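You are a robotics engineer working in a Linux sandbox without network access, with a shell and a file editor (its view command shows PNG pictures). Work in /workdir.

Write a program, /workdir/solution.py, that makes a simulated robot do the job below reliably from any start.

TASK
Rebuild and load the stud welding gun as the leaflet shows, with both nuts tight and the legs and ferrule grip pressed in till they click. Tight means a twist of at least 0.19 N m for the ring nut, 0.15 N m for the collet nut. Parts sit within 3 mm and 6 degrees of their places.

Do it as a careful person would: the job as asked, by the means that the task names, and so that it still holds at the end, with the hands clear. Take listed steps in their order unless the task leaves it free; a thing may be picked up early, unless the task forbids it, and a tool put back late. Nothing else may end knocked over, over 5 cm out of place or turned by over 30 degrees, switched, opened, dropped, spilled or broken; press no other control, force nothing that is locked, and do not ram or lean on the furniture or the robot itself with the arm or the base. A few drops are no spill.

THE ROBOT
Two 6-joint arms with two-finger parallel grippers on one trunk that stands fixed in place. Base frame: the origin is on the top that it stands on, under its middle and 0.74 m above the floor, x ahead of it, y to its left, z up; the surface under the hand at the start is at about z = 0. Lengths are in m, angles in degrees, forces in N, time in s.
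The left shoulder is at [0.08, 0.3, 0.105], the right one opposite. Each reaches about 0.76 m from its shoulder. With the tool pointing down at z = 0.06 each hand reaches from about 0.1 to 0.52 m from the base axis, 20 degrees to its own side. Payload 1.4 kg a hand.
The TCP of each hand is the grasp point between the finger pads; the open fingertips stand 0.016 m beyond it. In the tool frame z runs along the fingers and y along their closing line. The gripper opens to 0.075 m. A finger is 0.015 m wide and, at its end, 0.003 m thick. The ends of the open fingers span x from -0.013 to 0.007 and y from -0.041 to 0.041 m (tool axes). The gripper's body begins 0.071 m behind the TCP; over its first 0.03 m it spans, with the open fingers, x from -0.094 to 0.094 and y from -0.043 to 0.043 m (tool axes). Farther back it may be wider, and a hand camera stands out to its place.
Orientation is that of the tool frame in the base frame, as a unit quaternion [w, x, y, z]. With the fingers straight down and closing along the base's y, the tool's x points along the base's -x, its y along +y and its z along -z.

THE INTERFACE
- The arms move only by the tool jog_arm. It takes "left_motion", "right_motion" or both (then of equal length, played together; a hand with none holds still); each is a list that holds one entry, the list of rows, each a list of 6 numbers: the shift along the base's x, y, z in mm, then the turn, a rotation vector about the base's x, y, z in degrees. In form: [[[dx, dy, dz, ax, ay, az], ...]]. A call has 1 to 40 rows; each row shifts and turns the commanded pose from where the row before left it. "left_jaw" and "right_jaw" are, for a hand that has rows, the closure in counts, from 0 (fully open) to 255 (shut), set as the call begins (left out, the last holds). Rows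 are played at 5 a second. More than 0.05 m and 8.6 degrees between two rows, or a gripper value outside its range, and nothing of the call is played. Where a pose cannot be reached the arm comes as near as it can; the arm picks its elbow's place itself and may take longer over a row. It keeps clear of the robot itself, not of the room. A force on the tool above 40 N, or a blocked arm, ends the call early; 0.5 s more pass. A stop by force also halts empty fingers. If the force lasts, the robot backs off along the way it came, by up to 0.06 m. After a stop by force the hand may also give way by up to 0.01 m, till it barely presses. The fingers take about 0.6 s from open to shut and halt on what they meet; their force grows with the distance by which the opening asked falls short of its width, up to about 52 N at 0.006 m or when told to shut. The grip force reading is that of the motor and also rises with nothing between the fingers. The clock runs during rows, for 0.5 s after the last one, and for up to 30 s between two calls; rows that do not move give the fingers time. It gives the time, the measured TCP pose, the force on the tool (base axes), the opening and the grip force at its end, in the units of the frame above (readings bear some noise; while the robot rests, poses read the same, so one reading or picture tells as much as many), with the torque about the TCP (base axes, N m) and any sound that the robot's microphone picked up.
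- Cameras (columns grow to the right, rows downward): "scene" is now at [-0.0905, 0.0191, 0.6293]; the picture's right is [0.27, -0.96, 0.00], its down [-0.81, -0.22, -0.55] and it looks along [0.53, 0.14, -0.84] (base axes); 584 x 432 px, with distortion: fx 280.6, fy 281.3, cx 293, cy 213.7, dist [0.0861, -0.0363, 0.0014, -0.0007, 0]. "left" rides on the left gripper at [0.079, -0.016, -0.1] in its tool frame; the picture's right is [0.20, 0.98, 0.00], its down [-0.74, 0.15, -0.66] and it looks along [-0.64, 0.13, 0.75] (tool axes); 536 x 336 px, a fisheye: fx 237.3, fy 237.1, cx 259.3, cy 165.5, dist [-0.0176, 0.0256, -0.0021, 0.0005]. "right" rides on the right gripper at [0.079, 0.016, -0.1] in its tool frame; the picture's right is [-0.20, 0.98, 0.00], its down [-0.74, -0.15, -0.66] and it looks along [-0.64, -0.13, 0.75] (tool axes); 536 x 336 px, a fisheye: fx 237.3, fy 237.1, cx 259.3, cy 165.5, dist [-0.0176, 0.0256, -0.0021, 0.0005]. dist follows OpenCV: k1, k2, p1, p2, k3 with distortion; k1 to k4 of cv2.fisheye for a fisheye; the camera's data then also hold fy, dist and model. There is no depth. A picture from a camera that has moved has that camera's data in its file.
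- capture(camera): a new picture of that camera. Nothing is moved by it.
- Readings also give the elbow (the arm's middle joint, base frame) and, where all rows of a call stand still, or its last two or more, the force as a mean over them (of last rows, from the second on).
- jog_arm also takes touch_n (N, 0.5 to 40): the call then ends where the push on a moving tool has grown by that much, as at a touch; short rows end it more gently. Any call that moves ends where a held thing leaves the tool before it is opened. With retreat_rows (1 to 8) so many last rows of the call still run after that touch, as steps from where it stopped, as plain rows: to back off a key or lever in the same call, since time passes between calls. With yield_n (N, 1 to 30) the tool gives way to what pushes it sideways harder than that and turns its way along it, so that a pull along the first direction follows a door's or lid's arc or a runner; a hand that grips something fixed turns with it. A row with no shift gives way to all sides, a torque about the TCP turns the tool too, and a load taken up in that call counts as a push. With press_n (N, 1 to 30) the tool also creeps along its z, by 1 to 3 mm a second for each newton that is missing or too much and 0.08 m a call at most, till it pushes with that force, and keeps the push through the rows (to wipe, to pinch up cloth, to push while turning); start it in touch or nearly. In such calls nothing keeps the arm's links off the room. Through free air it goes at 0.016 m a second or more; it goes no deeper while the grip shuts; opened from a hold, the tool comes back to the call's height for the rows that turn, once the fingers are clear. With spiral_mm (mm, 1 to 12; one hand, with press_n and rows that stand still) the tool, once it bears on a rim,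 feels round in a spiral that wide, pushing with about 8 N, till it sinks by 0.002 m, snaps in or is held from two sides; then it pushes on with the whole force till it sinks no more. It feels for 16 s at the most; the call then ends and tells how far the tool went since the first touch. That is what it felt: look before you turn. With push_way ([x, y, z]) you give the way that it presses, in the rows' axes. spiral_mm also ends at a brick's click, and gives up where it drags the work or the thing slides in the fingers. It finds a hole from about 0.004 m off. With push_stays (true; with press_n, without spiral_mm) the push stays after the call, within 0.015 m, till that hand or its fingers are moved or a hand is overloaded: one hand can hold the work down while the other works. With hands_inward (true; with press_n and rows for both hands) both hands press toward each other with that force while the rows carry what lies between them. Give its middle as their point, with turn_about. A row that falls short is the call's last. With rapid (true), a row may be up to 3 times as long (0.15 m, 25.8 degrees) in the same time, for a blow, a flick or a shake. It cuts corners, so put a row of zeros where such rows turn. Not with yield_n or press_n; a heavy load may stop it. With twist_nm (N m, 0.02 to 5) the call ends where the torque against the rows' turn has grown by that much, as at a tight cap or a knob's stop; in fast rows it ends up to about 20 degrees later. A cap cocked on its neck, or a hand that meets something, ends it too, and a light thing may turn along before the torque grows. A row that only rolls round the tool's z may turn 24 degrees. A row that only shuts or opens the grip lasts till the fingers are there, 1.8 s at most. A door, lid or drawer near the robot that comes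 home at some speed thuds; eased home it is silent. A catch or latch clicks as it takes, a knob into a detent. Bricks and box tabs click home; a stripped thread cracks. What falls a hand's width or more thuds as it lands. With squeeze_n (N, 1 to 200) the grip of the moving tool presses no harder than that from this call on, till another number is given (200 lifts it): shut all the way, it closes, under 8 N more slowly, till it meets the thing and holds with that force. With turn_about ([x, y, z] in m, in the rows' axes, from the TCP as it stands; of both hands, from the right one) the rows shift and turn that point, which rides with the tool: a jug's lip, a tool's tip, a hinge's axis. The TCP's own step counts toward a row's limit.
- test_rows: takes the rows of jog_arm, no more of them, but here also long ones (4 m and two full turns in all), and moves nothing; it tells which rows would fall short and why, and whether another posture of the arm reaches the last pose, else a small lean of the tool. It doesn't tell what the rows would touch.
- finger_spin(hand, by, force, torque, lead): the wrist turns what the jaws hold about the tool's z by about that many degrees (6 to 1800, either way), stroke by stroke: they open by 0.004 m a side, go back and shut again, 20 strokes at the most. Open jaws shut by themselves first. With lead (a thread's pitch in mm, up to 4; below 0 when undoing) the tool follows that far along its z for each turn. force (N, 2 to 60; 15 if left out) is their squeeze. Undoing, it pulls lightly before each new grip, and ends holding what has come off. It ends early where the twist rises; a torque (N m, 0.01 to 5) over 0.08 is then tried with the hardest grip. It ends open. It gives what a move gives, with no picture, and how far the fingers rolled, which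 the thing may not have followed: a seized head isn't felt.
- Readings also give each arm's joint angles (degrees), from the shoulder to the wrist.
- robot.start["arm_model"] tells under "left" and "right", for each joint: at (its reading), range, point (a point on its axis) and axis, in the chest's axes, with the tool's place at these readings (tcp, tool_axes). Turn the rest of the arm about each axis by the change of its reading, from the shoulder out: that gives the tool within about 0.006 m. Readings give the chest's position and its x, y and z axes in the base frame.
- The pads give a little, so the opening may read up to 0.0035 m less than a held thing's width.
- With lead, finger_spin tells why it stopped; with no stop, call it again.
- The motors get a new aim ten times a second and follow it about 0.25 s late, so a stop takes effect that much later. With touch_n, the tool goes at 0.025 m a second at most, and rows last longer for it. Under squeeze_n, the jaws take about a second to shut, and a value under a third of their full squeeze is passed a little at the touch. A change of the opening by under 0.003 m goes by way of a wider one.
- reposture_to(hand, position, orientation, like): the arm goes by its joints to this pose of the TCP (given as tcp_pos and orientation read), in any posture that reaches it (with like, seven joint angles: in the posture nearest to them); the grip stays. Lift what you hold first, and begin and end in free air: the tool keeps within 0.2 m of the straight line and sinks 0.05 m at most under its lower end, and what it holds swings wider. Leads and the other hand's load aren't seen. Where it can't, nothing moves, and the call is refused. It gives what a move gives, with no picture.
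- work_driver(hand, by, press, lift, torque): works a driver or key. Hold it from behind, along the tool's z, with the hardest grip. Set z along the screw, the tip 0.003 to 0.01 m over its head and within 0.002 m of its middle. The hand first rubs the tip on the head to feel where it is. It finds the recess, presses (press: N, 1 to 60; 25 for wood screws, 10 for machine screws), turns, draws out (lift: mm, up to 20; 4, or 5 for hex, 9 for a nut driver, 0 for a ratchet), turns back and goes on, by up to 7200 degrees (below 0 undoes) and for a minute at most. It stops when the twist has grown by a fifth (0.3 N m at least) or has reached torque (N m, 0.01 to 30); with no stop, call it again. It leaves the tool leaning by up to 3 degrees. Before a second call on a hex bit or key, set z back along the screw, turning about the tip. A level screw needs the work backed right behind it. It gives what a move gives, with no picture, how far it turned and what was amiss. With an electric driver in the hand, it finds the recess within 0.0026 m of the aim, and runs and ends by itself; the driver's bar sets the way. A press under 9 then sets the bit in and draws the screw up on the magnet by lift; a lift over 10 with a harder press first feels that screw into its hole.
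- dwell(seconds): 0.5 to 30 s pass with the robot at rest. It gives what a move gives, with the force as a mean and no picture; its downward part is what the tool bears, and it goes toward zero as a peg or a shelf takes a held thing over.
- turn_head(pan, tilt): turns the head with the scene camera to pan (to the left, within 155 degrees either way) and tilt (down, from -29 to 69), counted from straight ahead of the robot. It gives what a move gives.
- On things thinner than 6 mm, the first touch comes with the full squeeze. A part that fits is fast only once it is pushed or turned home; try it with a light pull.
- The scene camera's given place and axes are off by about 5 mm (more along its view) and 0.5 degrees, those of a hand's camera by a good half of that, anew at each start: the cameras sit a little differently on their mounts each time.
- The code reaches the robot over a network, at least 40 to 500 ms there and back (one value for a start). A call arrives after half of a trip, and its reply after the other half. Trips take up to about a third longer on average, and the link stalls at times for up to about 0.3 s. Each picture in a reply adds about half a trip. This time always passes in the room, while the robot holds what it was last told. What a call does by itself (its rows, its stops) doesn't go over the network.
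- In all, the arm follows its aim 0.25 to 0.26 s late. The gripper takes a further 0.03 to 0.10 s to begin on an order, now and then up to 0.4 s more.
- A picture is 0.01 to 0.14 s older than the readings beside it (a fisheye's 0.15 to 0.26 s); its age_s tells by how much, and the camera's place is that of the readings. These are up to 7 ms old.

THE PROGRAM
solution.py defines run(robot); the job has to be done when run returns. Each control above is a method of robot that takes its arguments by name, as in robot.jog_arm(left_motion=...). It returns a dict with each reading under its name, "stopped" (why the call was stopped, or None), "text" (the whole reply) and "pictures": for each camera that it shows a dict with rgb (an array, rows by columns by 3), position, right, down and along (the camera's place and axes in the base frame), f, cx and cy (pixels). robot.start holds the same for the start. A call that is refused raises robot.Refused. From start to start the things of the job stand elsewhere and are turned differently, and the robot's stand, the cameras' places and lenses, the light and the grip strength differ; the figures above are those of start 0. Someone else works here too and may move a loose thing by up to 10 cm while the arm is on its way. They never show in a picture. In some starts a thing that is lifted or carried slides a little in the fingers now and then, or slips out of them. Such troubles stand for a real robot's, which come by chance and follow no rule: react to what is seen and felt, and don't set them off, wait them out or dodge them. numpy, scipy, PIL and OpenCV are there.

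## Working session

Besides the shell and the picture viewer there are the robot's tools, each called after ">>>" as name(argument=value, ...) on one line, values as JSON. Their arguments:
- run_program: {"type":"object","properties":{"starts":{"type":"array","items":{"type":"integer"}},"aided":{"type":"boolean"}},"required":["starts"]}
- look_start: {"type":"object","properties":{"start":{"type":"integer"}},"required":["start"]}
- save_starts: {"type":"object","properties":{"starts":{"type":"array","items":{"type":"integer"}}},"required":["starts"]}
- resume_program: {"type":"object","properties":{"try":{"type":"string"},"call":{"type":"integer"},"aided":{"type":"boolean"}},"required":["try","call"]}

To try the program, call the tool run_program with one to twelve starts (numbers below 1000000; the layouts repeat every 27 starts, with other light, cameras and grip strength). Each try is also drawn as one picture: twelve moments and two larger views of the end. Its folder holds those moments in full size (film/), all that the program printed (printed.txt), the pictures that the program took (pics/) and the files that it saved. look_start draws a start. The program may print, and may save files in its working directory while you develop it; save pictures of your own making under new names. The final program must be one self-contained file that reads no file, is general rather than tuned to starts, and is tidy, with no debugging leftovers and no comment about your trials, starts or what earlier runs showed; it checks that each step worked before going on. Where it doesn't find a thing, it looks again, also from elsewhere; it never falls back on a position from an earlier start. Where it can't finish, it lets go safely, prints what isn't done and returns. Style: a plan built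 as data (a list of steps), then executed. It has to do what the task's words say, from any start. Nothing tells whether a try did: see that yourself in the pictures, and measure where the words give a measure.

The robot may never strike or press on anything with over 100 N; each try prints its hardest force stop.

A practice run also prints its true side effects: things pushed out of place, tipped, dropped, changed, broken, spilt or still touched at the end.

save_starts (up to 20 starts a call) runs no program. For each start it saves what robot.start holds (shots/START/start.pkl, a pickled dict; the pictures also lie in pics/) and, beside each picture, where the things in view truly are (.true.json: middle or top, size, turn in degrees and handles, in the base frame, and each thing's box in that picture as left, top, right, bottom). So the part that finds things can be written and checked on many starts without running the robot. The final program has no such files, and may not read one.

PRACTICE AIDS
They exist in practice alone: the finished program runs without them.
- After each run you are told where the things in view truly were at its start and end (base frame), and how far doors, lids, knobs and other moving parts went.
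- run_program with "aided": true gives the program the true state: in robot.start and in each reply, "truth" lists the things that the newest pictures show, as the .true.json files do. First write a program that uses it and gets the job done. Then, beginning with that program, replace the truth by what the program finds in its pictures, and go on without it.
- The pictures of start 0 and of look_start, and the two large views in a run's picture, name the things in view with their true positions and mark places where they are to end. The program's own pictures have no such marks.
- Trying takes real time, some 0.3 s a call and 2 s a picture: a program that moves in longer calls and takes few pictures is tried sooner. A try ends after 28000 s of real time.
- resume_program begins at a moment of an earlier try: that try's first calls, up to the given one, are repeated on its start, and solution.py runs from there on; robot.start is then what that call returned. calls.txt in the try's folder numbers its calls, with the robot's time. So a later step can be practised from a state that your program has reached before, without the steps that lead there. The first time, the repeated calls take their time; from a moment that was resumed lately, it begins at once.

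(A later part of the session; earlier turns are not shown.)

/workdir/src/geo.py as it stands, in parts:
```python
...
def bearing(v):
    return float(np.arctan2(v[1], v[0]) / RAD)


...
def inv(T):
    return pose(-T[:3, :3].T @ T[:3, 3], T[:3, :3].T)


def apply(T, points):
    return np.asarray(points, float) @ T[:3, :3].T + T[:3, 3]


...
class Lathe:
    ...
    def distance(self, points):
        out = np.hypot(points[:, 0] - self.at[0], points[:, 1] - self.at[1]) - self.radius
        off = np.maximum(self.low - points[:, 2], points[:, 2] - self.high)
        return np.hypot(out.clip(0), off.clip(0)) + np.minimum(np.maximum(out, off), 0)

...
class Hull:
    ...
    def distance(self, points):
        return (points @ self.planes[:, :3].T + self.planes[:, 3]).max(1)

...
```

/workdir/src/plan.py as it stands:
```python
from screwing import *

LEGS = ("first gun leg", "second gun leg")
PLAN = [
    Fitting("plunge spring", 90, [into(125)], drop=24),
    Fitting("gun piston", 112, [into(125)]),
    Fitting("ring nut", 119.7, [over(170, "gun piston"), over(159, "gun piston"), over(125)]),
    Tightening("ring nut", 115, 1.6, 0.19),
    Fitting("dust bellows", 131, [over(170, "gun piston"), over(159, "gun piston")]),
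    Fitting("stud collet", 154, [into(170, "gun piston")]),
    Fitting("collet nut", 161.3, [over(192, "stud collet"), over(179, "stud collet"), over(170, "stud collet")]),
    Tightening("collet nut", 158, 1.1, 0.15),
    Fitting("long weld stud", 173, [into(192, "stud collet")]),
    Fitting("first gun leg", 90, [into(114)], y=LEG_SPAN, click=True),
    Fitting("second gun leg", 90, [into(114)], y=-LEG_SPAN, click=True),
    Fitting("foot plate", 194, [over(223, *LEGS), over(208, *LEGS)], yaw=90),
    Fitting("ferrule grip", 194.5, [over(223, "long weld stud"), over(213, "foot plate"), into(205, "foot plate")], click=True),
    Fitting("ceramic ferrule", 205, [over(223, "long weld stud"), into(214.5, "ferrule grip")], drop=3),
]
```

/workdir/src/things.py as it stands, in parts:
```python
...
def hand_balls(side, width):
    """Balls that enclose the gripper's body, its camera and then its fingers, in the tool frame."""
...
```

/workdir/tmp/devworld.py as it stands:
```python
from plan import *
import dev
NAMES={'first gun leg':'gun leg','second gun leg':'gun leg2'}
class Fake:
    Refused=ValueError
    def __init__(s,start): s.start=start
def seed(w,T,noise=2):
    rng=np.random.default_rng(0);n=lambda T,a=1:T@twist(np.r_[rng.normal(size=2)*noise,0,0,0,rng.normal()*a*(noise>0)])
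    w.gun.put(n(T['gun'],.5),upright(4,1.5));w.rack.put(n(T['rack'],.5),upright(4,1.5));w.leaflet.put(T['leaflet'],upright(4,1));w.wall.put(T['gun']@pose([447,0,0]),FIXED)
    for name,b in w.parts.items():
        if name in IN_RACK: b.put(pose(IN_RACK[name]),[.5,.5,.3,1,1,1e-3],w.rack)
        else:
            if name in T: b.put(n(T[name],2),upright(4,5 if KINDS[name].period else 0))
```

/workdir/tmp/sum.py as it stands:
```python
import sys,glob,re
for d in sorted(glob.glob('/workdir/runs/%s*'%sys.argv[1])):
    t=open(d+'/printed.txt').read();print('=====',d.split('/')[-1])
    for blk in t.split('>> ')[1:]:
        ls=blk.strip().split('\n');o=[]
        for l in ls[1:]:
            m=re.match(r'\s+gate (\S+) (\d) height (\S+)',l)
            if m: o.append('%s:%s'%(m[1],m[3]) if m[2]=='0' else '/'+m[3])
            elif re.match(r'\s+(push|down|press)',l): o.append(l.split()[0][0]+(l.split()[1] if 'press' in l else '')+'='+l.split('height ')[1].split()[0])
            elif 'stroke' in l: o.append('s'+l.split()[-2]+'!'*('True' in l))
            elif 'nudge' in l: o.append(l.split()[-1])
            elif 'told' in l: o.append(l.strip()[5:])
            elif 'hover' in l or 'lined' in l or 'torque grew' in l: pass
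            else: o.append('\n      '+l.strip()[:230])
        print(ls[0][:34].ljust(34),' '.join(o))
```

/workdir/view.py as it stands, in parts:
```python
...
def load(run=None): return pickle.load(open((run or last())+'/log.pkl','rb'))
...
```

View /workdir/start0/pics/000_scene.png

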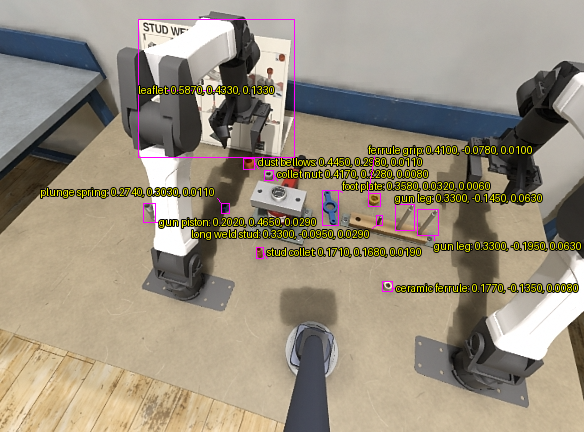

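```bash
cd /workdir && cat dev.py view.py | head -80; ./py tmp/sum.py 028
```

```text
import sys,json,pickle,glob
sys.path.insert(0,'/workdir/src');sys.path.insert(0,'/workdir')
from geo import *
from view import *
np.set_printoptions(precision=2,suppress=True,linewidth=170)
def truth(s): 
    T={}
    for t in json.load(open(f'/workdir/shots/{s}/pics/000_scene.true.json'))['things']:
        n=t['name']
        if n in T: n+='2'
        T[n]=pose([t['centre'][0]*1000,t['centre'][1]*1000,t['foot_top_z'][0]*1000],rot_z(t['yaw']))
    st=T['long weld stud'];T['rack']=pose(st[:3,3]*[1,1,0],st[:3,:3]@rot_z(90));T['gun']=T['rack']@pose([-50,245,0])
    return T
def start(s): return pickle.load(open(f'/workdir/shots/{s}/start.pkl','rb'))
def overlay(pic,pts,scale=4,centre=None,half=None,out=None,flip=None,gain=1):
    allp=np.concatenate([p for p in pts if len(p)]) if centre is None else None
    if centre is None:
        lo,hi=allp.min(0),allp.max(0);centre=(lo+hi)/2;half=(hi-lo).max()/2*1.1+6
    if np.isscalar(half): half=(half,half)
    if out is not None: scale=out/(2*half[0])
    W,H=int(2*half[0]*scale),int(2*half[1]*scale);s=-scale if (pic.fisheye if flip is None else flip) else scale
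    M=np.array([[s,0,W/2-s*centre[0]],[0,s,H/2-s*centre[1]]])
    im=cv2.warpAffine(pic.rgb,M,(W,H),flags=cv2.INTER_CUBIC)
    if gain!=1: im=(255*(im/255.)**(1/gain)).astype(np.uint8)
    cols=[(0,255,0),(255,0,255),(0,255,255),(255,255,0),(255,0,0)]
    for k,p in enumerate(pts):
        for u in (p@M[:,:2].T+M[:,2] if len(p) else []):
            cv2.circle(im,(int(u[0]*16),int(u[1]*16)),14,cols[k%5],-1,cv2.LINE_AA,4)
    return im
def fit6(pic,shape,T,bodies=(),prior=None,spreads=(5,4,3,2,1.5,1,.8,.7),spacing=2):
    T0=T;L=np.diag(1/np.array(prior if prior is not None else [20,20,20,6,6,6.])**2)
    for k,s in enumerate(spreads):
        if k%2==0: o=Outline(pic,shape,T,bodies,spacing)
        if len(o)<5: return T,0,o
        for _ in range(2):
            u,n=o.project(T);J=o.jacobian(T,u,n);r,w=o.match(u,n,s);W=w/(s*s)
            d=np.linalg.solve(J.T@(J*W[:,None])+L,J.T@(W*r)-L@untwist(inv(T0)@T));T=T@twist(d)
    return T,w.mean(),o
def slide(pic,o,T,reach=30):
    u,n=o.project(T);g=cv2.GaussianBlur(pic.tones,(0,0),0.9)
    gx=cv2.Sobel(g,cv2.CV_32F,1,0)/8;gy=cv2.Sobel(g,cv2.CV_32F,0,1)/8
    xx,xy,yy=(gx*gx).sum(2),(gx*gy).sum(2),(gy*gy).sum(2);F=np.dstack([xx-yy,2*xy])/(xx+yy+16)[...,None]
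    S=np.stack(np.meshgrid(*[np.arange(-reach,reach+1.)]*2),-1).reshape(-1,2)
    v=pic.sample(u[:,None]+S,F);sc=(v[...,0]*(n[:,0]**2-n[:,1]**2)[:,None]+v[...,1]*(2*n[:,0]*n[:,1])[:,None]).mean(0)
    b=S[sc.argmax()];c=u.mean(0);r0,r1=pic.ray(c),pic.ray(c+b)
    return pose(R=rot(np.cross(r0,r1)/RAD))@T,sc.max()
import pickle,cv2,numpy as np,glob,sys
def last(): return sorted(glob.glob('/workdir/runs/*/'))[-1]
def load(run=None): return pickle.load(open((run or last())+'/log.pkl','rb'))
def sheet(ims,cols,path='/workdir/tmp/a.png',labels=None):
    ims=[np.ascontiguousarray(i) for i in ims]
    h=max(i.shape[0] for i in ims);w=max(i.shape[1] for i in ims)
    out=np.zeros((h*((len(ims)+cols-1)//cols),w*cols,3),np.uint8)
    for k,i in enumerate(ims):
        i=i.copy()
        if labels is not None: cv2.putText(i,str(labels[k]),(4,16),0,0.5,(0,255,0),1)
        out[k//cols*h:k//cols*h+i.shape[0],k%cols*w:k%cols*w+i.shape[1]]=i
    cv2.imwrite(path,out[:,:,::-1])
def up(im,s): return cv2.resize(np.ascontiguousarray(im),None,fx=s,fy=s,interpolation=cv2.INTER_CUBIC)
===== 028_start1
plunge spring t 0 call 0           125:119.7 d=115.0 [([0.331, 0.001, 0.101], [0.09, 0.112], 0, -178.0)]
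gun piston t 39.9 call 26          125:121.0 d=111.2 [([0.33, 0.0, 0.141], [0.112, 0.17], 0, -90.0)]
ring nut t 77.1 call 50            170:166.8 159:154.9 125:121.1 d=119.1 [([0.33, 0.0, 0.128], [0.12, 0.136], 0, 62.0)]
ring nut t 120.2 call 77           
      TROUBLE the left arm cannot reach that far [([0.33, 0.0, 0.128], [0.12, 0.136], 0, 62.0)] 
      real 84 s cpu 6 s
===== 028_start12
plunge spring t 0 call 0           125:121.5 d=114.7 [([0.331, 0.149, 0.101], [0.09, 0.112], 0, -126.0)]
gun piston t 45.5 call 28          125:120.9 d=111.6 [([0.33, 0.15, 0.141], [0.112, 0.17], 0, -1.0)]
ring nut t 77.6 call 53            170:167.2 159:156.3 125:121.0 d=118.7 [([0.33, 0.15, 0.128], [0.12, 0.136], 0, -57.0)]
ring nut t 118.4 call 80           s234 s467 s701 s935 s1079! 0.68 [([0.33, 0.15, 0.123], [0.115, 0.131], 0, -57.0)]
dust bellows t 234.0 call 120      170:166.8 159:155.0 d=130.4 [([0.329, 0.15, 0.142], [0.131, 0.152], 0, -69.0)]
stud collet t 274.5 call 147       170:167.5 d=153.9 [([0.33, 0.151, 0.173], [0.154, 0.192], 0, 111.0)]
collet nut t 306.5 call 171        192:188.1 179:179.3 p=178.8 /172.0 170:166.0 d=160.6 [([0.33, 0.15, 0.169], [0.161, 0.177], 0, 180.0)]
collet nut t 353.8 call 207        
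      TROUBLE the left arm cannot reach that far [([0.33, 0.15, 0.169], [0.161, 0.177], 0, 180.0)] 
      real 248 s cpu 14 s
===== 028_start16
plunge spring t 0 call 0           
      ! 3 pictures  {'right hand out of reach, approached as far as the arm can': 'row 2 (row 2: the arm would meet the other arm; short by 0.011 m and 1.0 degrees)'} 
      TROUBLE the right arm was stopped on its way [([0.228, 0.234, 0.011], [0.0, 0.022], 0, 93.0)] 
      real 14 s cpu 3 s
===== 028_start21
plunge spring t 0 call 0           125:121.6 d=114.2 [([0.234, 0.021, 0.101], [0.09, 0.112], 0, -79.0)]
gun piston t 38.2 call 29          
      TROUBLE the gun piston is not where it was [([0.139, 0.098, 0.029], [0.0, 0.058], 0, 101.0)] 
      real 34 s cpu 4 s
===== 028_start25
plunge spring t 0 call 0           125:121.0 d=114.6 [([0.28, 0.051, 0.101], [0.09, 0.112], 0, -38.0)]
gun piston t 45.9 call 25          125:124.5 p=116.5 d=110.8 [([0.28, 0.05, 0.141], [0.112, 0.17], 0, -179.0)]
ring nut t 87.0 call 52            
      ! 64 pictures stopped in row 1 (left hand): the force on the tool passed its limit at 44 N (the readings are from after the stop); the commanded pose is now the measured one {} 
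      TROUBLE the ring nut is not between the fingers [([0.393, 0.088, 0.008], [0.0, 0.016], 0, 114.0)] 
      real 75 s cpu 6 s
===== 028_start3
plunge spring t 0 call 0           
      TROUBLE the plunge spring cannot be brought to its place as it is held [([0.462, 0.045, 0.037], [0.026, 0.048], 0, 106.0)] 
      real 19 s cpu 2 s
===== 028_start6
plunge spring t 0 call 0           125:121.0 d=115.3 [([0.329, 0.1, 0.101], [0.09, 0.112], 0, 115.0)]
gun piston t 35.6 call 27          125:124.4 p=117.9 d=111.1 [([0.33, 0.1, 0.141], [0.112, 0.17], 0, 178.0)]
ring nut t 64.0 call 51            170:167.0 159:155.6 125:119.4 d=118.7 [([0.33, 0.1, 0.128], [0.12, 0.136], 0, 53.0)]
ring nut t 100.6 call 79           
      TROUBLE the left arm cannot reach that far [([0.33, 0.1, 0.128], [0.12, 0.136], 0, 53.0)] 
      real 79 s cpu 7 s
===== 028_start9
plunge spring t 0 call 0           
      TROUBLE the plunge spring cannot be brought to its place as it is held [([0.13, 0.128, 0.041], [0.03, 0.052], 0, 76.0)] 
      real 16 s cpu 2 s
```

```bash
cd /workdir && ./py - <<'E'
import pickle,numpy as np
from geo import *
L=pickle.load(open('tmp/layouts.pkl','rb'))
for k,l in L.items():
    print(k,' '.join('%s(%d,%d%s)'%(n.split()[-1][:4] if n!='collet nut' else 'cnut',T[0,3],T[1,3],',%d°'%bearing(T[:,0]) if n in('gun','foot plate') else '') for n,T in l.items() if 'leg' not in n and 'stud' != n.split()[-1] and n not in('rack','leaflet')))
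E
cat shots/0/pics/*scene.true.json | head -c 2500
```

```text
0 spri(274,303) pist(202,465) bell(445,298) coll(171,168) plat(358,32,22°) ferr(177,-135) nut(316,484) cnut(417,228) grip(410,-78) gun(280,150,0°)
1 spri(352,196) pist(430,287) bell(241,336) coll(418,124) plat(155,-67,-107°) ferr(522,-233) nut(158,154) cnut(224,183) grip(293,-100) gun(330,0,0°)
2 spri(215,133) pist(524,86) bell(237,-80) coll(336,87) plat(286,-200,107°) ferr(424,-169) nut(249,261) cnut(148,232) grip(357,-455) gun(330,0,0°)
3 spri(463,45) pist(593,364) bell(549,317) coll(279,-129) plat(209,312,-114°) ferr(270,-87) nut(361,447) cnut(513,375) grip(370,291) gun(374,190,-45°)
4 spri(289,103) pist(548,463) bell(503,338) coll(147,43) plat(214,214,142°) ferr(375,-115) nut(285,404) cnut(292,302) grip(373,39) gun(374,190,-45°)
5 spri(505,181) pist(564,284) bell(497,269) coll(114,137) plat(380,-145,88°) ferr(217,91) nut(190,300) cnut(363,497) grip(384,41) gun(374,190,-45°)
6 spri(350,269) pist(306,285) bell(191,169) coll(248,-117) plat(476,-176,-127°) ferr(331,-252) nut(171,37) cnut(254,239) grip(257,-71) gun(330,100,0°)
7 spri(454,294) pist(366,306) bell(350,233) coll(295,-112) plat(192,204,-143°) ferr(234,77) nut(238,-33) cnut(242,355) grip(489,-180) gun(330,100,0°)
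8 spri(368,-62) pist(386,242) bell(248,157) coll(283,-333) plat(215,-85,-160°) ferr(495,-248) nut(132,27) cnut(461,187) grip(469,-145) gun(330,50,0°)
9 spri(129,128) pist(267,245) bell(229,418) coll(442,122) plat(159,1,25°) ferr(76,-127) nut(189,295) cnut(284,361) grip(423,50) gun(280,150,0°)
10 spri(231,105) pist(400,225) bell(411,272) coll(188,19) plat(155,-222,-102°) ferr(230,-67) nut(513,17) cnut(232,16) grip(457,-210) gun(330,100,0°)
11 spri(135,61) pist(281,257) bell(199,341) coll(429,144) plat(185,-371,-134°) ferr(147,13) nut(265,-27) cnut(276,464) grip(262,-162) gun(280,100,0°)
12 spri(174,61) pist(351,340) bell(345,426) coll(435,96) plat(287,-245,175°) ferr(292,29) nut(245,465) cnut(189,131) grip(523,82) gun(330,150,0°)
13 spri(454,71) pist(345,413) bell(292,355) coll(442,-24) plat(247,-115,11°) ferr(296,13) nut(403,305) cnut(178,153) grip(210,36) gun(330,150,0°)
14 spri(152,125) pist(226,306) bell(328,258) coll(329,-117) plat(232,-88,-7°) ferr(185,-23) nut(240,252) cnut(232,466) grip(300,-347) gun(330,100,0°)
15 spri(372,219) bell(153,509) coll(258,1) plat(430,54,-96°) ferr(255,-178) nut(306,377) cnut(299,561) grip(191,251) gun(280,150,0°)
16 spri(228,234) pist(68,-144) bell(365,-66) coll(343,-248) plat(60,-472,49°) ferr(124,-224) nut(292,-8) cnut(156,-146) grip(392,-553) gun(280,-150,0°)
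17 spri(264,-254) pist(334,286) bell(483,258) coll(425,-144) plat(199,111,-89°) ferr(362,-429) nut(378,181) cnut(427,72) grip(541,-80) gun(330,0,0°)
18 spri(265,478) pist(185,209) bell(358,265) coll(210,-94) plat(504,-112,-171°) ferr(322,-294) nut(465,163) cnut(364,387) grip(216,80) gun(330,100,0°)
19 spri(449,43) pist(426,259) bell(161,218) coll(295,-255) plat(183,-92,60°) ferr(240,-313) nut(285,269) cnut(333,400) grip(283,-83) gun(330,100,0°)
20 spri(452,144) pist(151,248) bell(131,432) coll(152,-125) plat(310,-377,21°) ferr(421,-17) nut(232,397) cnut(340,329) grip(185,-270) gun(330,100,0°)
21 spri(231,-118) pist(139,98) bell(114,169) coll(477,-272) plat(304,-277,157°) ferr(341,65) nut(208,245) cnut(76,35) grip(207,-171) gun(233,20,45°)
22 spri(201,368) pist(344,344) bell(210,175) coll(317,-297) plat(125,15,-56°) ferr(199,-2) nut(486,-35) cnut(283,301) grip(256,-78) gun(330,100,0°)
23 spri(216,120) pist(402,468) bell(263,338) coll(292,217) plat(148,-116,113°) ferr(426,5) nut(201,361) cnut(432,286) grip(431,141) gun(330,100,0°)
24 spri(163,465) pist(101,92) bell(299,228) coll(196,84) plat(306,-33,33°) ferr(333,-319) nut(211,305) cnut(430,133) grip(225,-158) gun(280,100,0°)
25 spri(178,34) pist(331,173) bell(339,432) coll(420,-212) plat(185,-226,-39°) ferr(4,-188) nut(393,88) cnut(279,237) grip(403,-16) gun(280,50,0°)
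26 spri(181,65) pist(238,173) bell(416,-4) coll(385,-286) plat(229,-136,-169°) ferr(434,-281) nut(398,240) cnut(131,108) grip(142,-16) gun(280,50,0°)
{"time_s": 0.0, "things": [{"name": "plunge spring", "centre": [0.274, 0.303, 0.011], "size": [0.018, 0.018, 0.022], "yaw": -62.0, "tilt": 0, "foot_top_z": [0.0, 0.022], "box": [221, 203, 229, 213]}, {"name": "gun piston", "centre": [0.202, 0.465, 0.029], "size": [0.02, 0.02, 0.058], "yaw": -114.0, "tilt": 0, "foot_top_z": [0.0, 0.058], "box": [143, 203, 155, 222]}, {"name": "dust bellows", "centre": [0.445, 0.298, 0.011], "size": [0.03, 0.029, 0.021], "yaw": -103.0, "tilt": 0, "foot_top_z": [0.0, 0.021], "box": [243, 158, 254, 169]}, {"name": "stud collet", "centre": [0.171, 0.168, 0.019], "size": [0.012, 0.012, 0.038], "yaw": 14.0, "tilt": 0, "foot_top_z": [0.0, 0.038], "box": [256, 247, 263, 258]}, {"name": "long weld stud", "centre": [0.33, -0.095, 0.029], "size": [0.008, 0.008, 0.05], "yaw": -90.0, "tilt": 0, "foot_top_z": [0.004, 0.055], "box": [376, 215, 382, 225]}, {"name": "foot plate", "centre": [0.358, 0.032, 0.006], "size": [0.11, 0.04, 0.011], "yaw": 22.0, "tilt": 0, "foot_top_z": [0.0, 0.011], "box": [322, 190, 338, 225]}, {"name": "ceramic ferrule", "centre": [0.177, -0.135, 0.008], "size": [0.017, 0.016, 0.016], "yaw": -148.0, "tilt": 0, "foot_top_z": [0.0, 0.016], "box": [382, 281, 392, 291]}, {"name": "ring nut", "centre": [0.316, 0.484, 0.008], "size": [0.048, 0.048, 0.016], "yaw": -40.0, "tilt": 0, "foot_top_z": [0.0, 0.016]}, {"name": "collet nut", "centre": [0.417, 0.228, 0.008], "size": [0.027, 0.026, 0.016], "yaw": -96.0, "tilt": 0, "foot_top_z": [0.0, 0.016], "box": [264, 170, 273, 180]}, {"name": "gun leg", "centre": [0.33, -0.145, 0.063], "size": [0.01, 0.01, 0.118], "yaw": -90.0, "tilt": 0, "foot_top_z":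 [0.004, 0.122], "box": [395, 204, 414, 230]}, {"name": "gun leg", "centre": [0.33, -0.195, 0.063], "size": [0.01, 0.01, 0.118], "yaw": -90.0, "tilt": 0, "foot_top_z": [0.004, 0.122], "box": [417, 209, 438, 235]}, {"name": "ferrule grip", "centre": [0.41, -0.078, 0.01], "size": [0.031, 0.029, 0.02], "yaw": -79.0, "tilt": 0, "foot_top_z": [0.0, 0.02], "box": [368, 193, 380, 206]}, {"name": "leaflet", "centre": [0.587, 0.433, 0.133], "size": [0.42, 0.193, 0.265], "yaw": -87.0, "tilt": 0, "foot_top_z": [0.0, 0.265], "box": [138, 19, 294, 157]}]}
```

```bash
cd /workdir && ./py tmp/show.py 028_start25 -t -v | tail -8; tail -16 runs/028_start25/calls.txt | cut -c1-260; ./py tmp/show.py 028_start21 -t -v | tail -5
```

```text
19 right gun piston 43 finger:0.74 body:0.68[0.2, 0.2, 0.1, 0.1, -0.0, 0.0] piston:0.50[0.0, -0.0, 0.2, 0.1, 0.1, 0.0]
20 scene gun piston 52 body:0.79[0.1, -0.0, -0.2, -0.0, -0.0, -0.0] rack:0.78[0.1, 0.0, -0.2, 0.0, 0.0, 0.0]
21 left ring nut 54 finger:0.65 body:0.57[-1.6, -0.2, -0.9, 0.4, 0.4, 0.0] nut:0.62[5.9, 0.5, -0.4, 0.2, -0.0, 0.0]
22 left ring nut 56 finger:0.64 body:0.53[-1.1, 0.1, -1.1, 0.1, 0.0, -0.1] nut:0.58[-0.5, 0.5, -0.3, 0.1, -0.0, 0.1]
23 left ring nut 60 finger:0.65 body:0.23[-0.3, 0.8, -0.5, 0.2, 0.0, -0.2] nut:0.11[0.2, 0.2, -0.2, -0.0, -0.0, -0.0]
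24 left ring nut 65 finger:0.66 body:0.57[-1.0, -1.4, 1.5, -0.1, 0.3, -0.3]
25 right ring nut 66 finger:0.76 body:0.66[0.1, -0.1, 0.0, 0.0, -0.0, 0.0]
26 scene ring nut 67 body:0.78[-0.0, -0.0, 0.1, 0.0, -0.0, 0.0] rack:0.77[0.0, 0.0, -0.1, 0.0, 0.0, 0.0]
52 87.4 s capture
53 92.1 s jog_arm
54 92.5 s capture
55 95.6 s jog_arm
56 96.0 s capture
57 98.2 s jog_arm
58 100.1 s jog_arm
59 104.3 s jog_arm
60 104.8 s capture
61 107.2 s jog_arm
62 109.4 s jog_arm
63 111.5 s jog_arm
64 112.7 s jog_arm
65 113.2 s capture
66 113.8 s capture
67 114.5 s capture
11 scene plunge spring 29 body:0.63[-0.5, 0.3, 0.9, 0.0, -0.1, 0.0]
12 left gun piston 31 finger:0.43 body:0.57[0.3, -1.2, -0.0, 0.1, -0.1, -0.3] piston:0.41[1.7, 1.7, 0.0, 0.0, 0.0, 0.8]
13 left gun piston 32 finger:0.43 body:0.58[-0.0, -0.0, -0.0, 0.0, 0.0, -0.0]
14 right gun piston 33 finger:0.75 body:0.73[0.1, -0.1, -0.1, 0.0, 0.1, 0.0] rack:0.72[0.1, -0.1, 0.0, 0.0, -0.0, 0.0]
15 scene gun piston 34 
```

```bash
cd /workdir && ./py tmp/show.py 028_start25 21:27 -w && cp tmp/a.png tmp/b.png && ./py tmp/show.py 028_start21 12:16 -w
```

```text
(no output)
```

View /workdir/tmp/b.png

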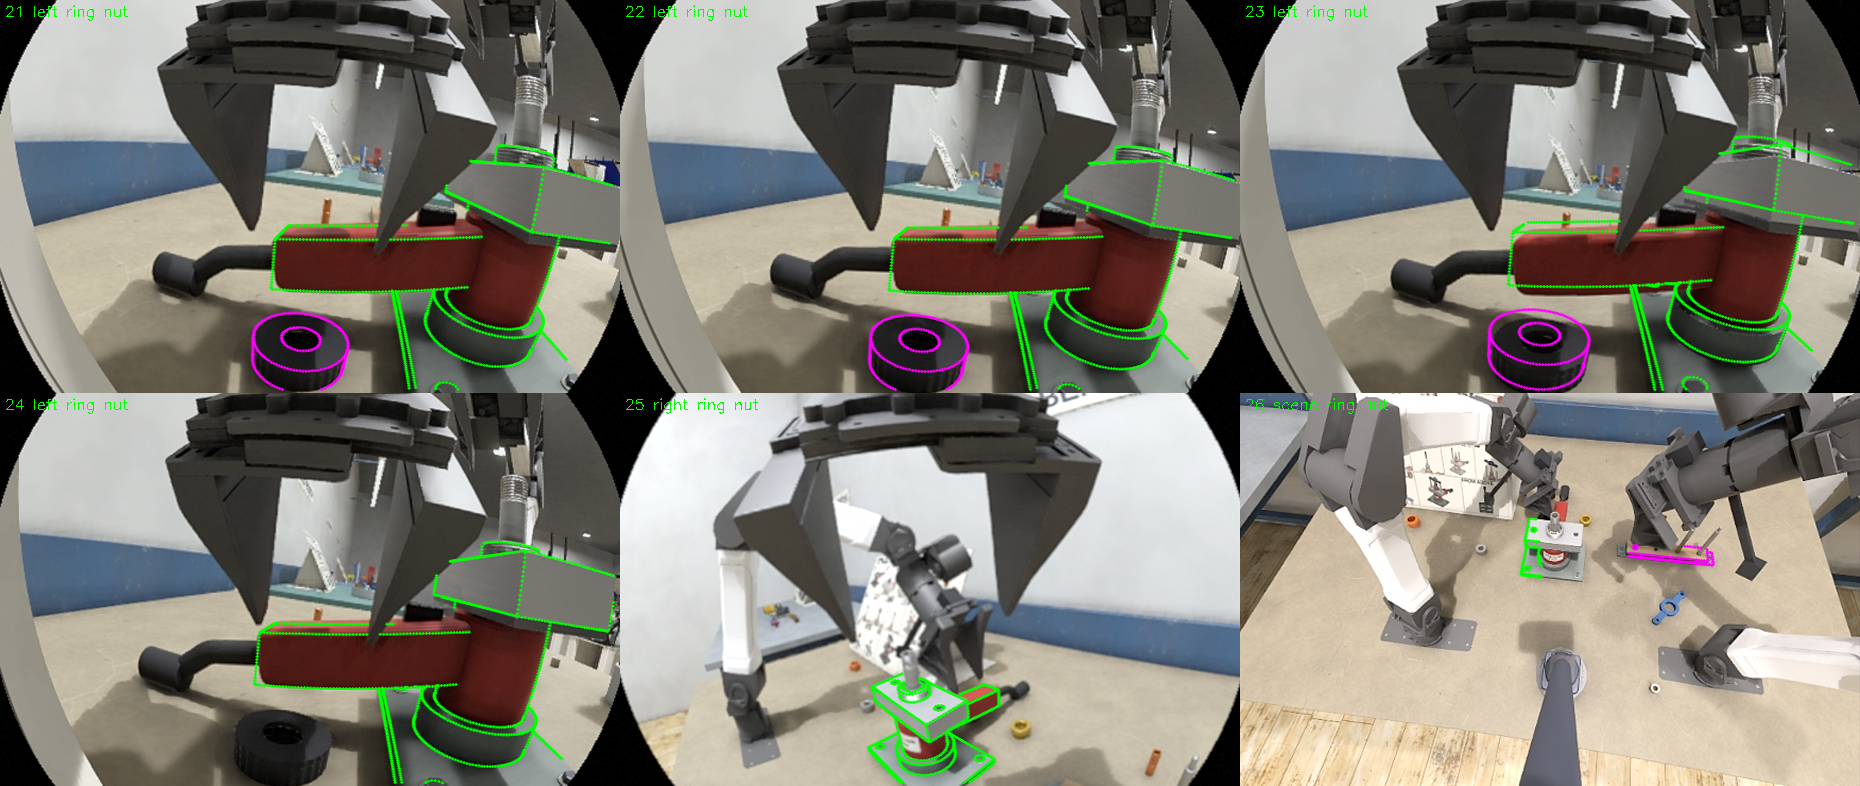

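View /workdir/tmp/a.png

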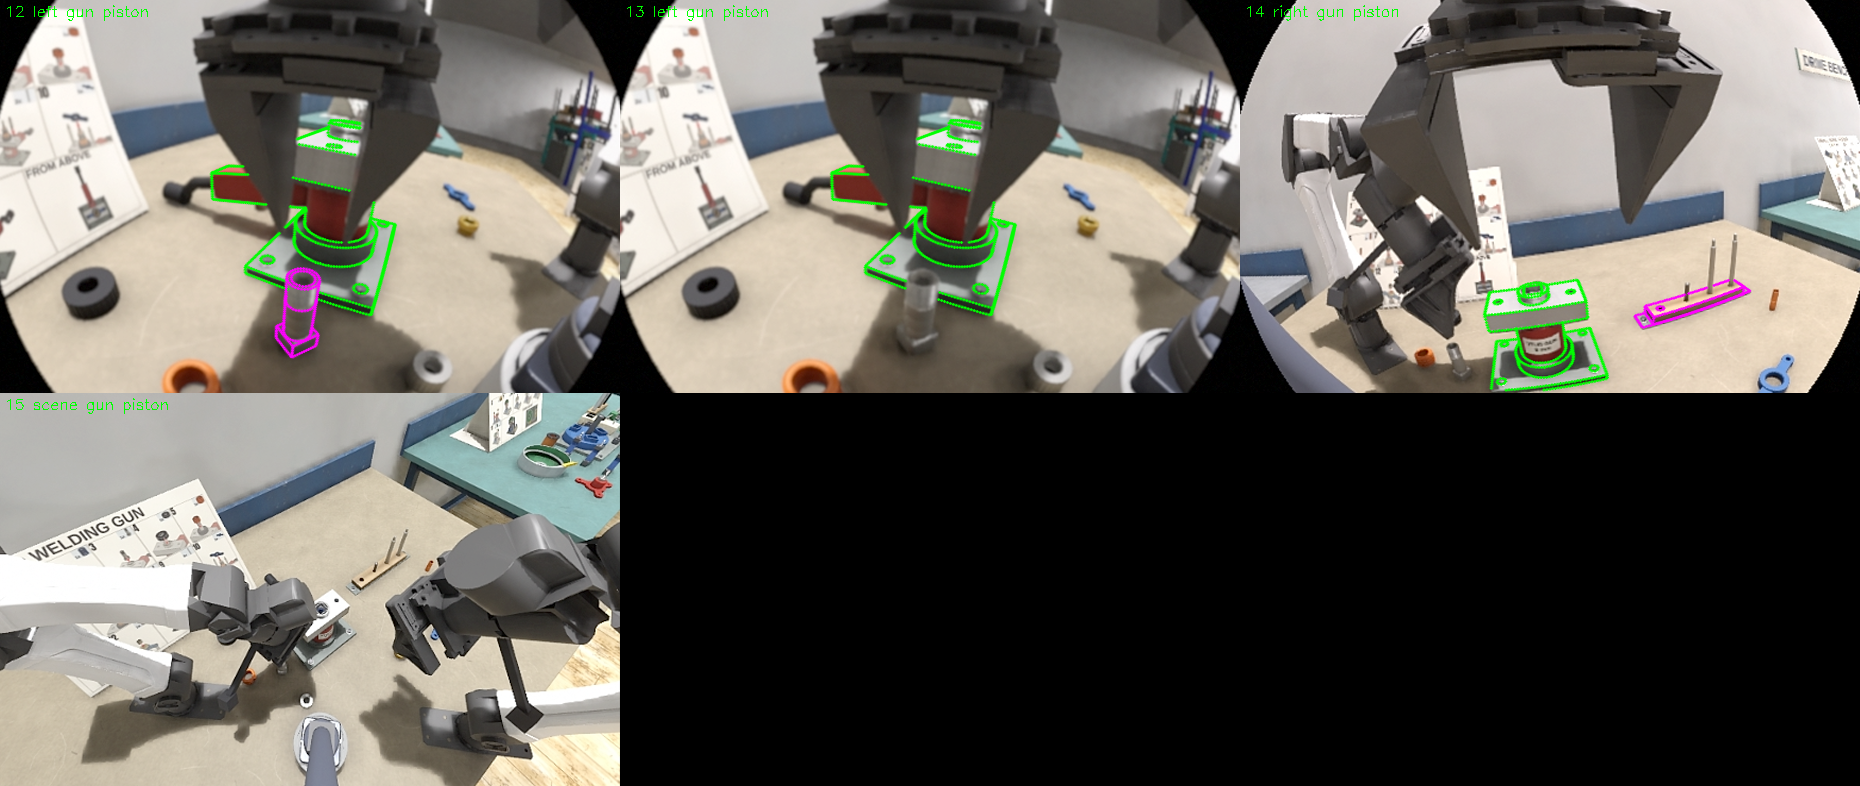

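```bash
cd /workdir && cat > tmp/t.py <<'E'
from dev import *
from devworld import *
L=load('runs/028_start25');M=pickle.load(open('runs/028_start25/moves.pkl','rb'))
for i in range(21,25):
    r=L[i];T=r['wrists']['left'];print(i,r['call'],T[:3,3].round(0),'along',T[:3,2].round(2),'q',r['joints']['left'].round(1),'nut',r['poses']['ring nut'][:3,3].round(1))
for m in M:
    if m['call']>=52: print(m['call'],m['side'],'goal',m['path'][-1].round(1),'got',m['q1'].round(1),m['done'])
print(L[21]['poses']['leaflet'][:3,3],bearing(L[21]['poses']['leaflet'][:,0]))
lf=L[21]['poses']['leaflet']
for i in range(21,25):
    T=L[i]['wrists']['left'];b=hand_balls('left',59);P=apply(T,b[:,:3])
    d=LEAFLET[0].distance(apply(inv(lf),P))-b[:,3];g=np.min([s.distance(apply(inv(L[i]['poses']['gun body']),P)) for s in GUN],0)-b[:,3]
    print(i,'leaflet',d.min().round(1),d.argmin(),'gun',g.min().round(1),g.argmin())
E
./py tmp/t.py
```

```text
21 54 [395.  82.  78.] along [ 0.02 -0.63 -0.78] q [-24.5  15.8  10.4 -46.6 -34.  -61.8] nut [395.3  83.9   0. ]
22 56 [395.  80.  77.] along [ 0.02 -0.67 -0.74] q [-23.6  15.1  12.8 -49.3 -36.8 -61.8] nut [393.2  88.4  -0.1]
23 60 [394.  80.  72.] along [ 0.03 -0.68 -0.74] q [-23.6  14.6  14.7 -51.6 -37.1 -62. ] nut [393.3  87.8  -0.2]
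24 65 [388.  80.  78.] along [ 0.01 -0.7  -0.71] q [-23.1  13.7  15.  -50.5 -39.8 -62. ] nut [393.4  87.9  -0.2]
53 left goal [-24.5  17.8  11.7 -47.7 -31.3 -62.9] got [-24.5  15.8  10.4 -46.6 -34.  -61.8] True
55 left goal [-24.2  18.7  15.1 -51.  -31.  -63.2] got [-23.6  15.1  12.8 -49.3 -36.8 -61.8] True
57 left goal [-24.3  18.7  15.4 -51.2 -30.9 -63. ] got [-23.6  15.1  12.8 -49.4 -36.8 -61.9] True
58 left goal [-24.3  18.7  15.4 -51.2 -30.9 -63. ] got [-23.7  15.1  12.9 -49.4 -36.8 -61.9] True
59 left goal [-24.3  20.   17.4 -54.5 -30.9 -63. ] got [-23.6  14.6  14.7 -51.6 -37.1 -62. ] True
61 left goal [-24.3  20.   17.5 -54.6 -30.9 -63. ] got [-23.5  14.5  15.1 -52.1 -37.5 -62. ] True
62 left goal [-24.3  20.   17.5 -54.6 -30.9 -63. ] got [-23.5  14.4  15.5 -52.3 -37.5 -62.2] True
63 left goal [-24.3  20.   17.5 -54.6 -30.9 -63. ] got [-23.5  14.5  15.3 -52.2 -37.6 -62.5] True
[483. 388.   0.] -91.0
21 leaflet 21.9 5 gun 2.6 61
22 leaflet 20.1 5 gun 2.1 61
23 leaflet 19.2 5 gun 1.3 61
24 leaflet 24.7 5 gun 2.9 61
```

View /workdir/runs/028_start25/film.png

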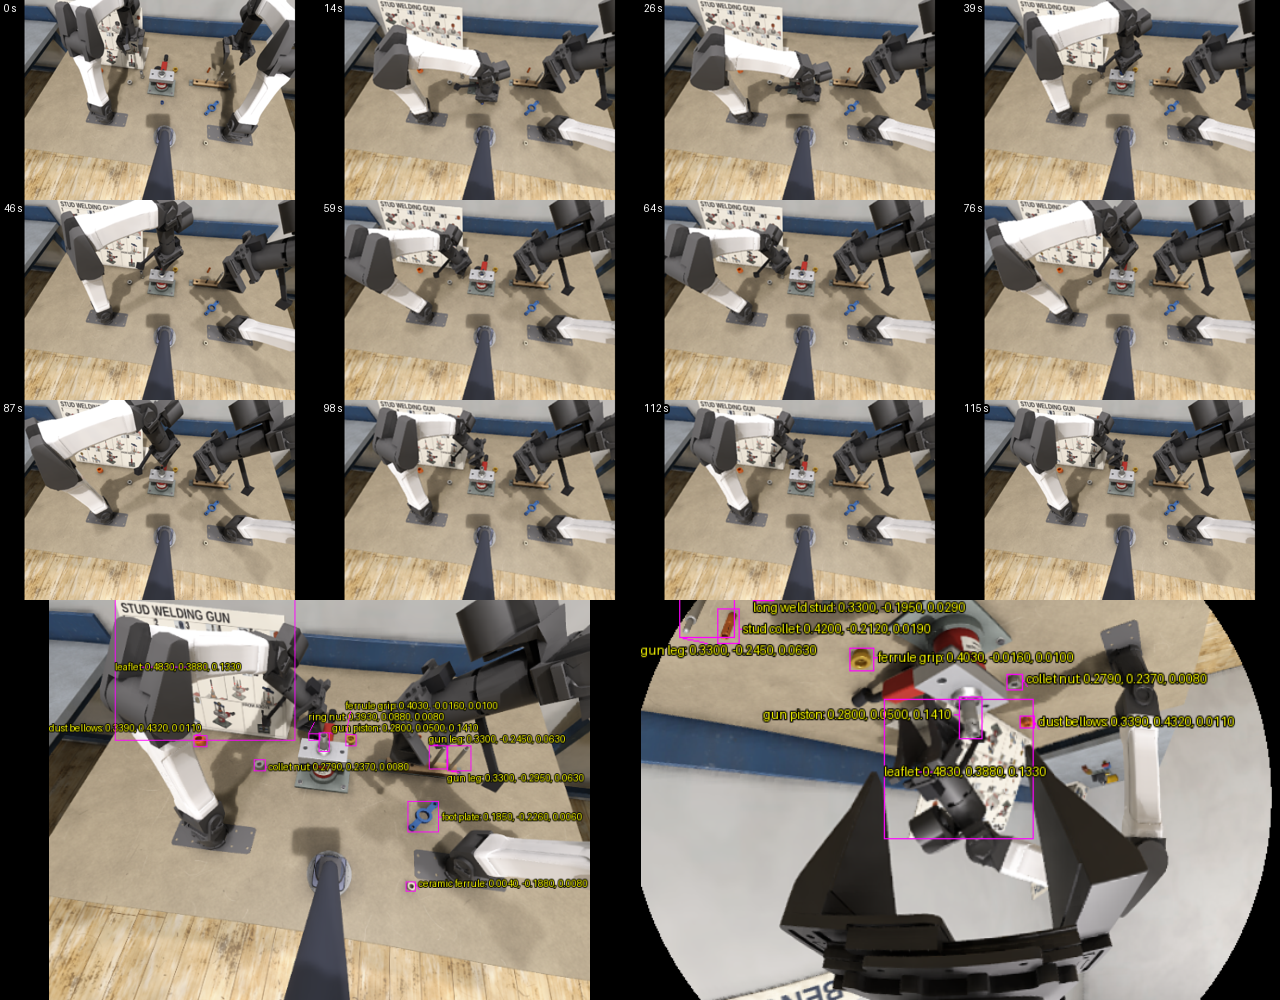

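```bash
cd /workdir && cat > tmp/t.py <<'E'
from dev import *
R=[]
for d in sorted(glob.glob('runs/02[4-8]*')):
    try: M=pickle.load(open(d+'/moves.pkl','rb'))
    except: continue
    for m in M:
        if m['free'] and m['done']:
            e=m['path'][-1]-m['q1'];R.append(np.abs(e))
            if np.abs(e).max()>1.1: print(d[5:],m['call'],m['tag'],e.round(1),len(m['path']))
R=np.array(R);print(len(R),np.percentile(R,[50,90,97],axis=0))
E
./py tmp/t.py; grep -h "stopped\|!" runs/022_start14/printed.txt | cut -c1-250 | tail -5
```

```text
026_start1 166  [-0.2  0.4 -0.8 -1.1  2.1 -0. ] 2
026_start1 167  [-0.2 -0.2 -0.1 -1.8  1.8 -0.1] 2
026_start1 168  [ 0.1 -0.1 -0.  -1.7  1.5  0. ] 2
026_start1 174  [-0.1  0.4 -0.8 -1.2  1.4 -0.1] 2
026_start25 12  [-0.1  0.2 -1.2 -0.1 -0.   0.2] 20
026_start25 178  [ 0.2  0.3 -0.5  0.1  1.2 -0.7] 1
026_start6 171  [ 0.6  1.  -2.7  3.9  0.1 -0.2] 7
026_start6 172  [ 0.3  1.  -2.7  3.8  0.2 -0.3] 3
026_start6 173  [ 0.1  0.2 -1.5  2.8  0.5 -0.5] 3
026_start6 179  [-0.2  0.3 -0.4 -1.6  1.5 -0.2] 2
026_start6 180  [-0.3 -0.5  0.9 -2.5  1.9 -0. ] 2
026_start6 181  [ 0.  -0.1  0.2 -2.   1.4  0. ] 2
028_start1 51 ring nut [ 0.3  1.1 -0.1  0.1 -0.2 -0.3] 14
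028_start12 173 collet nut [ 0.4  1.1 -0.5  0.2 -0.3 -0.2] 16
028_start25 53 ring nut [ 0.   2.1  1.3 -1.1  2.7 -1.1] 14
028_start25 55 ring nut [-0.6  3.6  2.3 -1.7  5.8 -1.4] 8
028_start25 57 ring nut [-0.7  3.6  2.5 -1.9  5.9 -1.1] 4
028_start25 58 ring nut [-0.7  3.6  2.5 -1.8  5.9 -1.1] 4
028_start25 59 ring nut [-0.7  5.3  2.6 -2.9  6.2 -1. ] 15
028_start25 61 ring nut [-0.9  5.5  2.3 -2.6  6.6 -1. ] 5
028_start25 62 ring nut [-0.8  5.7  2.  -2.4  6.6 -0.8] 5
028_start25 63 ring nut [-0.8  5.6  2.1 -2.5  6.7 -0.5] 5
619 [[0.08 0.11 0.17 0.15 0.11 0.09]
 [0.25 0.36 0.59 0.52 0.33 0.25]
 [0.4  0.64 0.92 1.03 0.92 0.45]]
  ! 124 pictures stopped in row 40 (left hand): the torque grew by the amount asked; the commanded pose is now the measured one {}
  ! 145 pictures stopped in row 20 (left hand): the torque grew by the amount asked; the commanded pose is now the measured one {}
  ! 222 pictures stopped in row 10 (left hand): the held thing left the tool; the commanded pose is now the measured one {}
    raise Trouble(f"the {arm.side} arm was stopped on its way")
arm.Trouble: the left arm was stopped on its way
```

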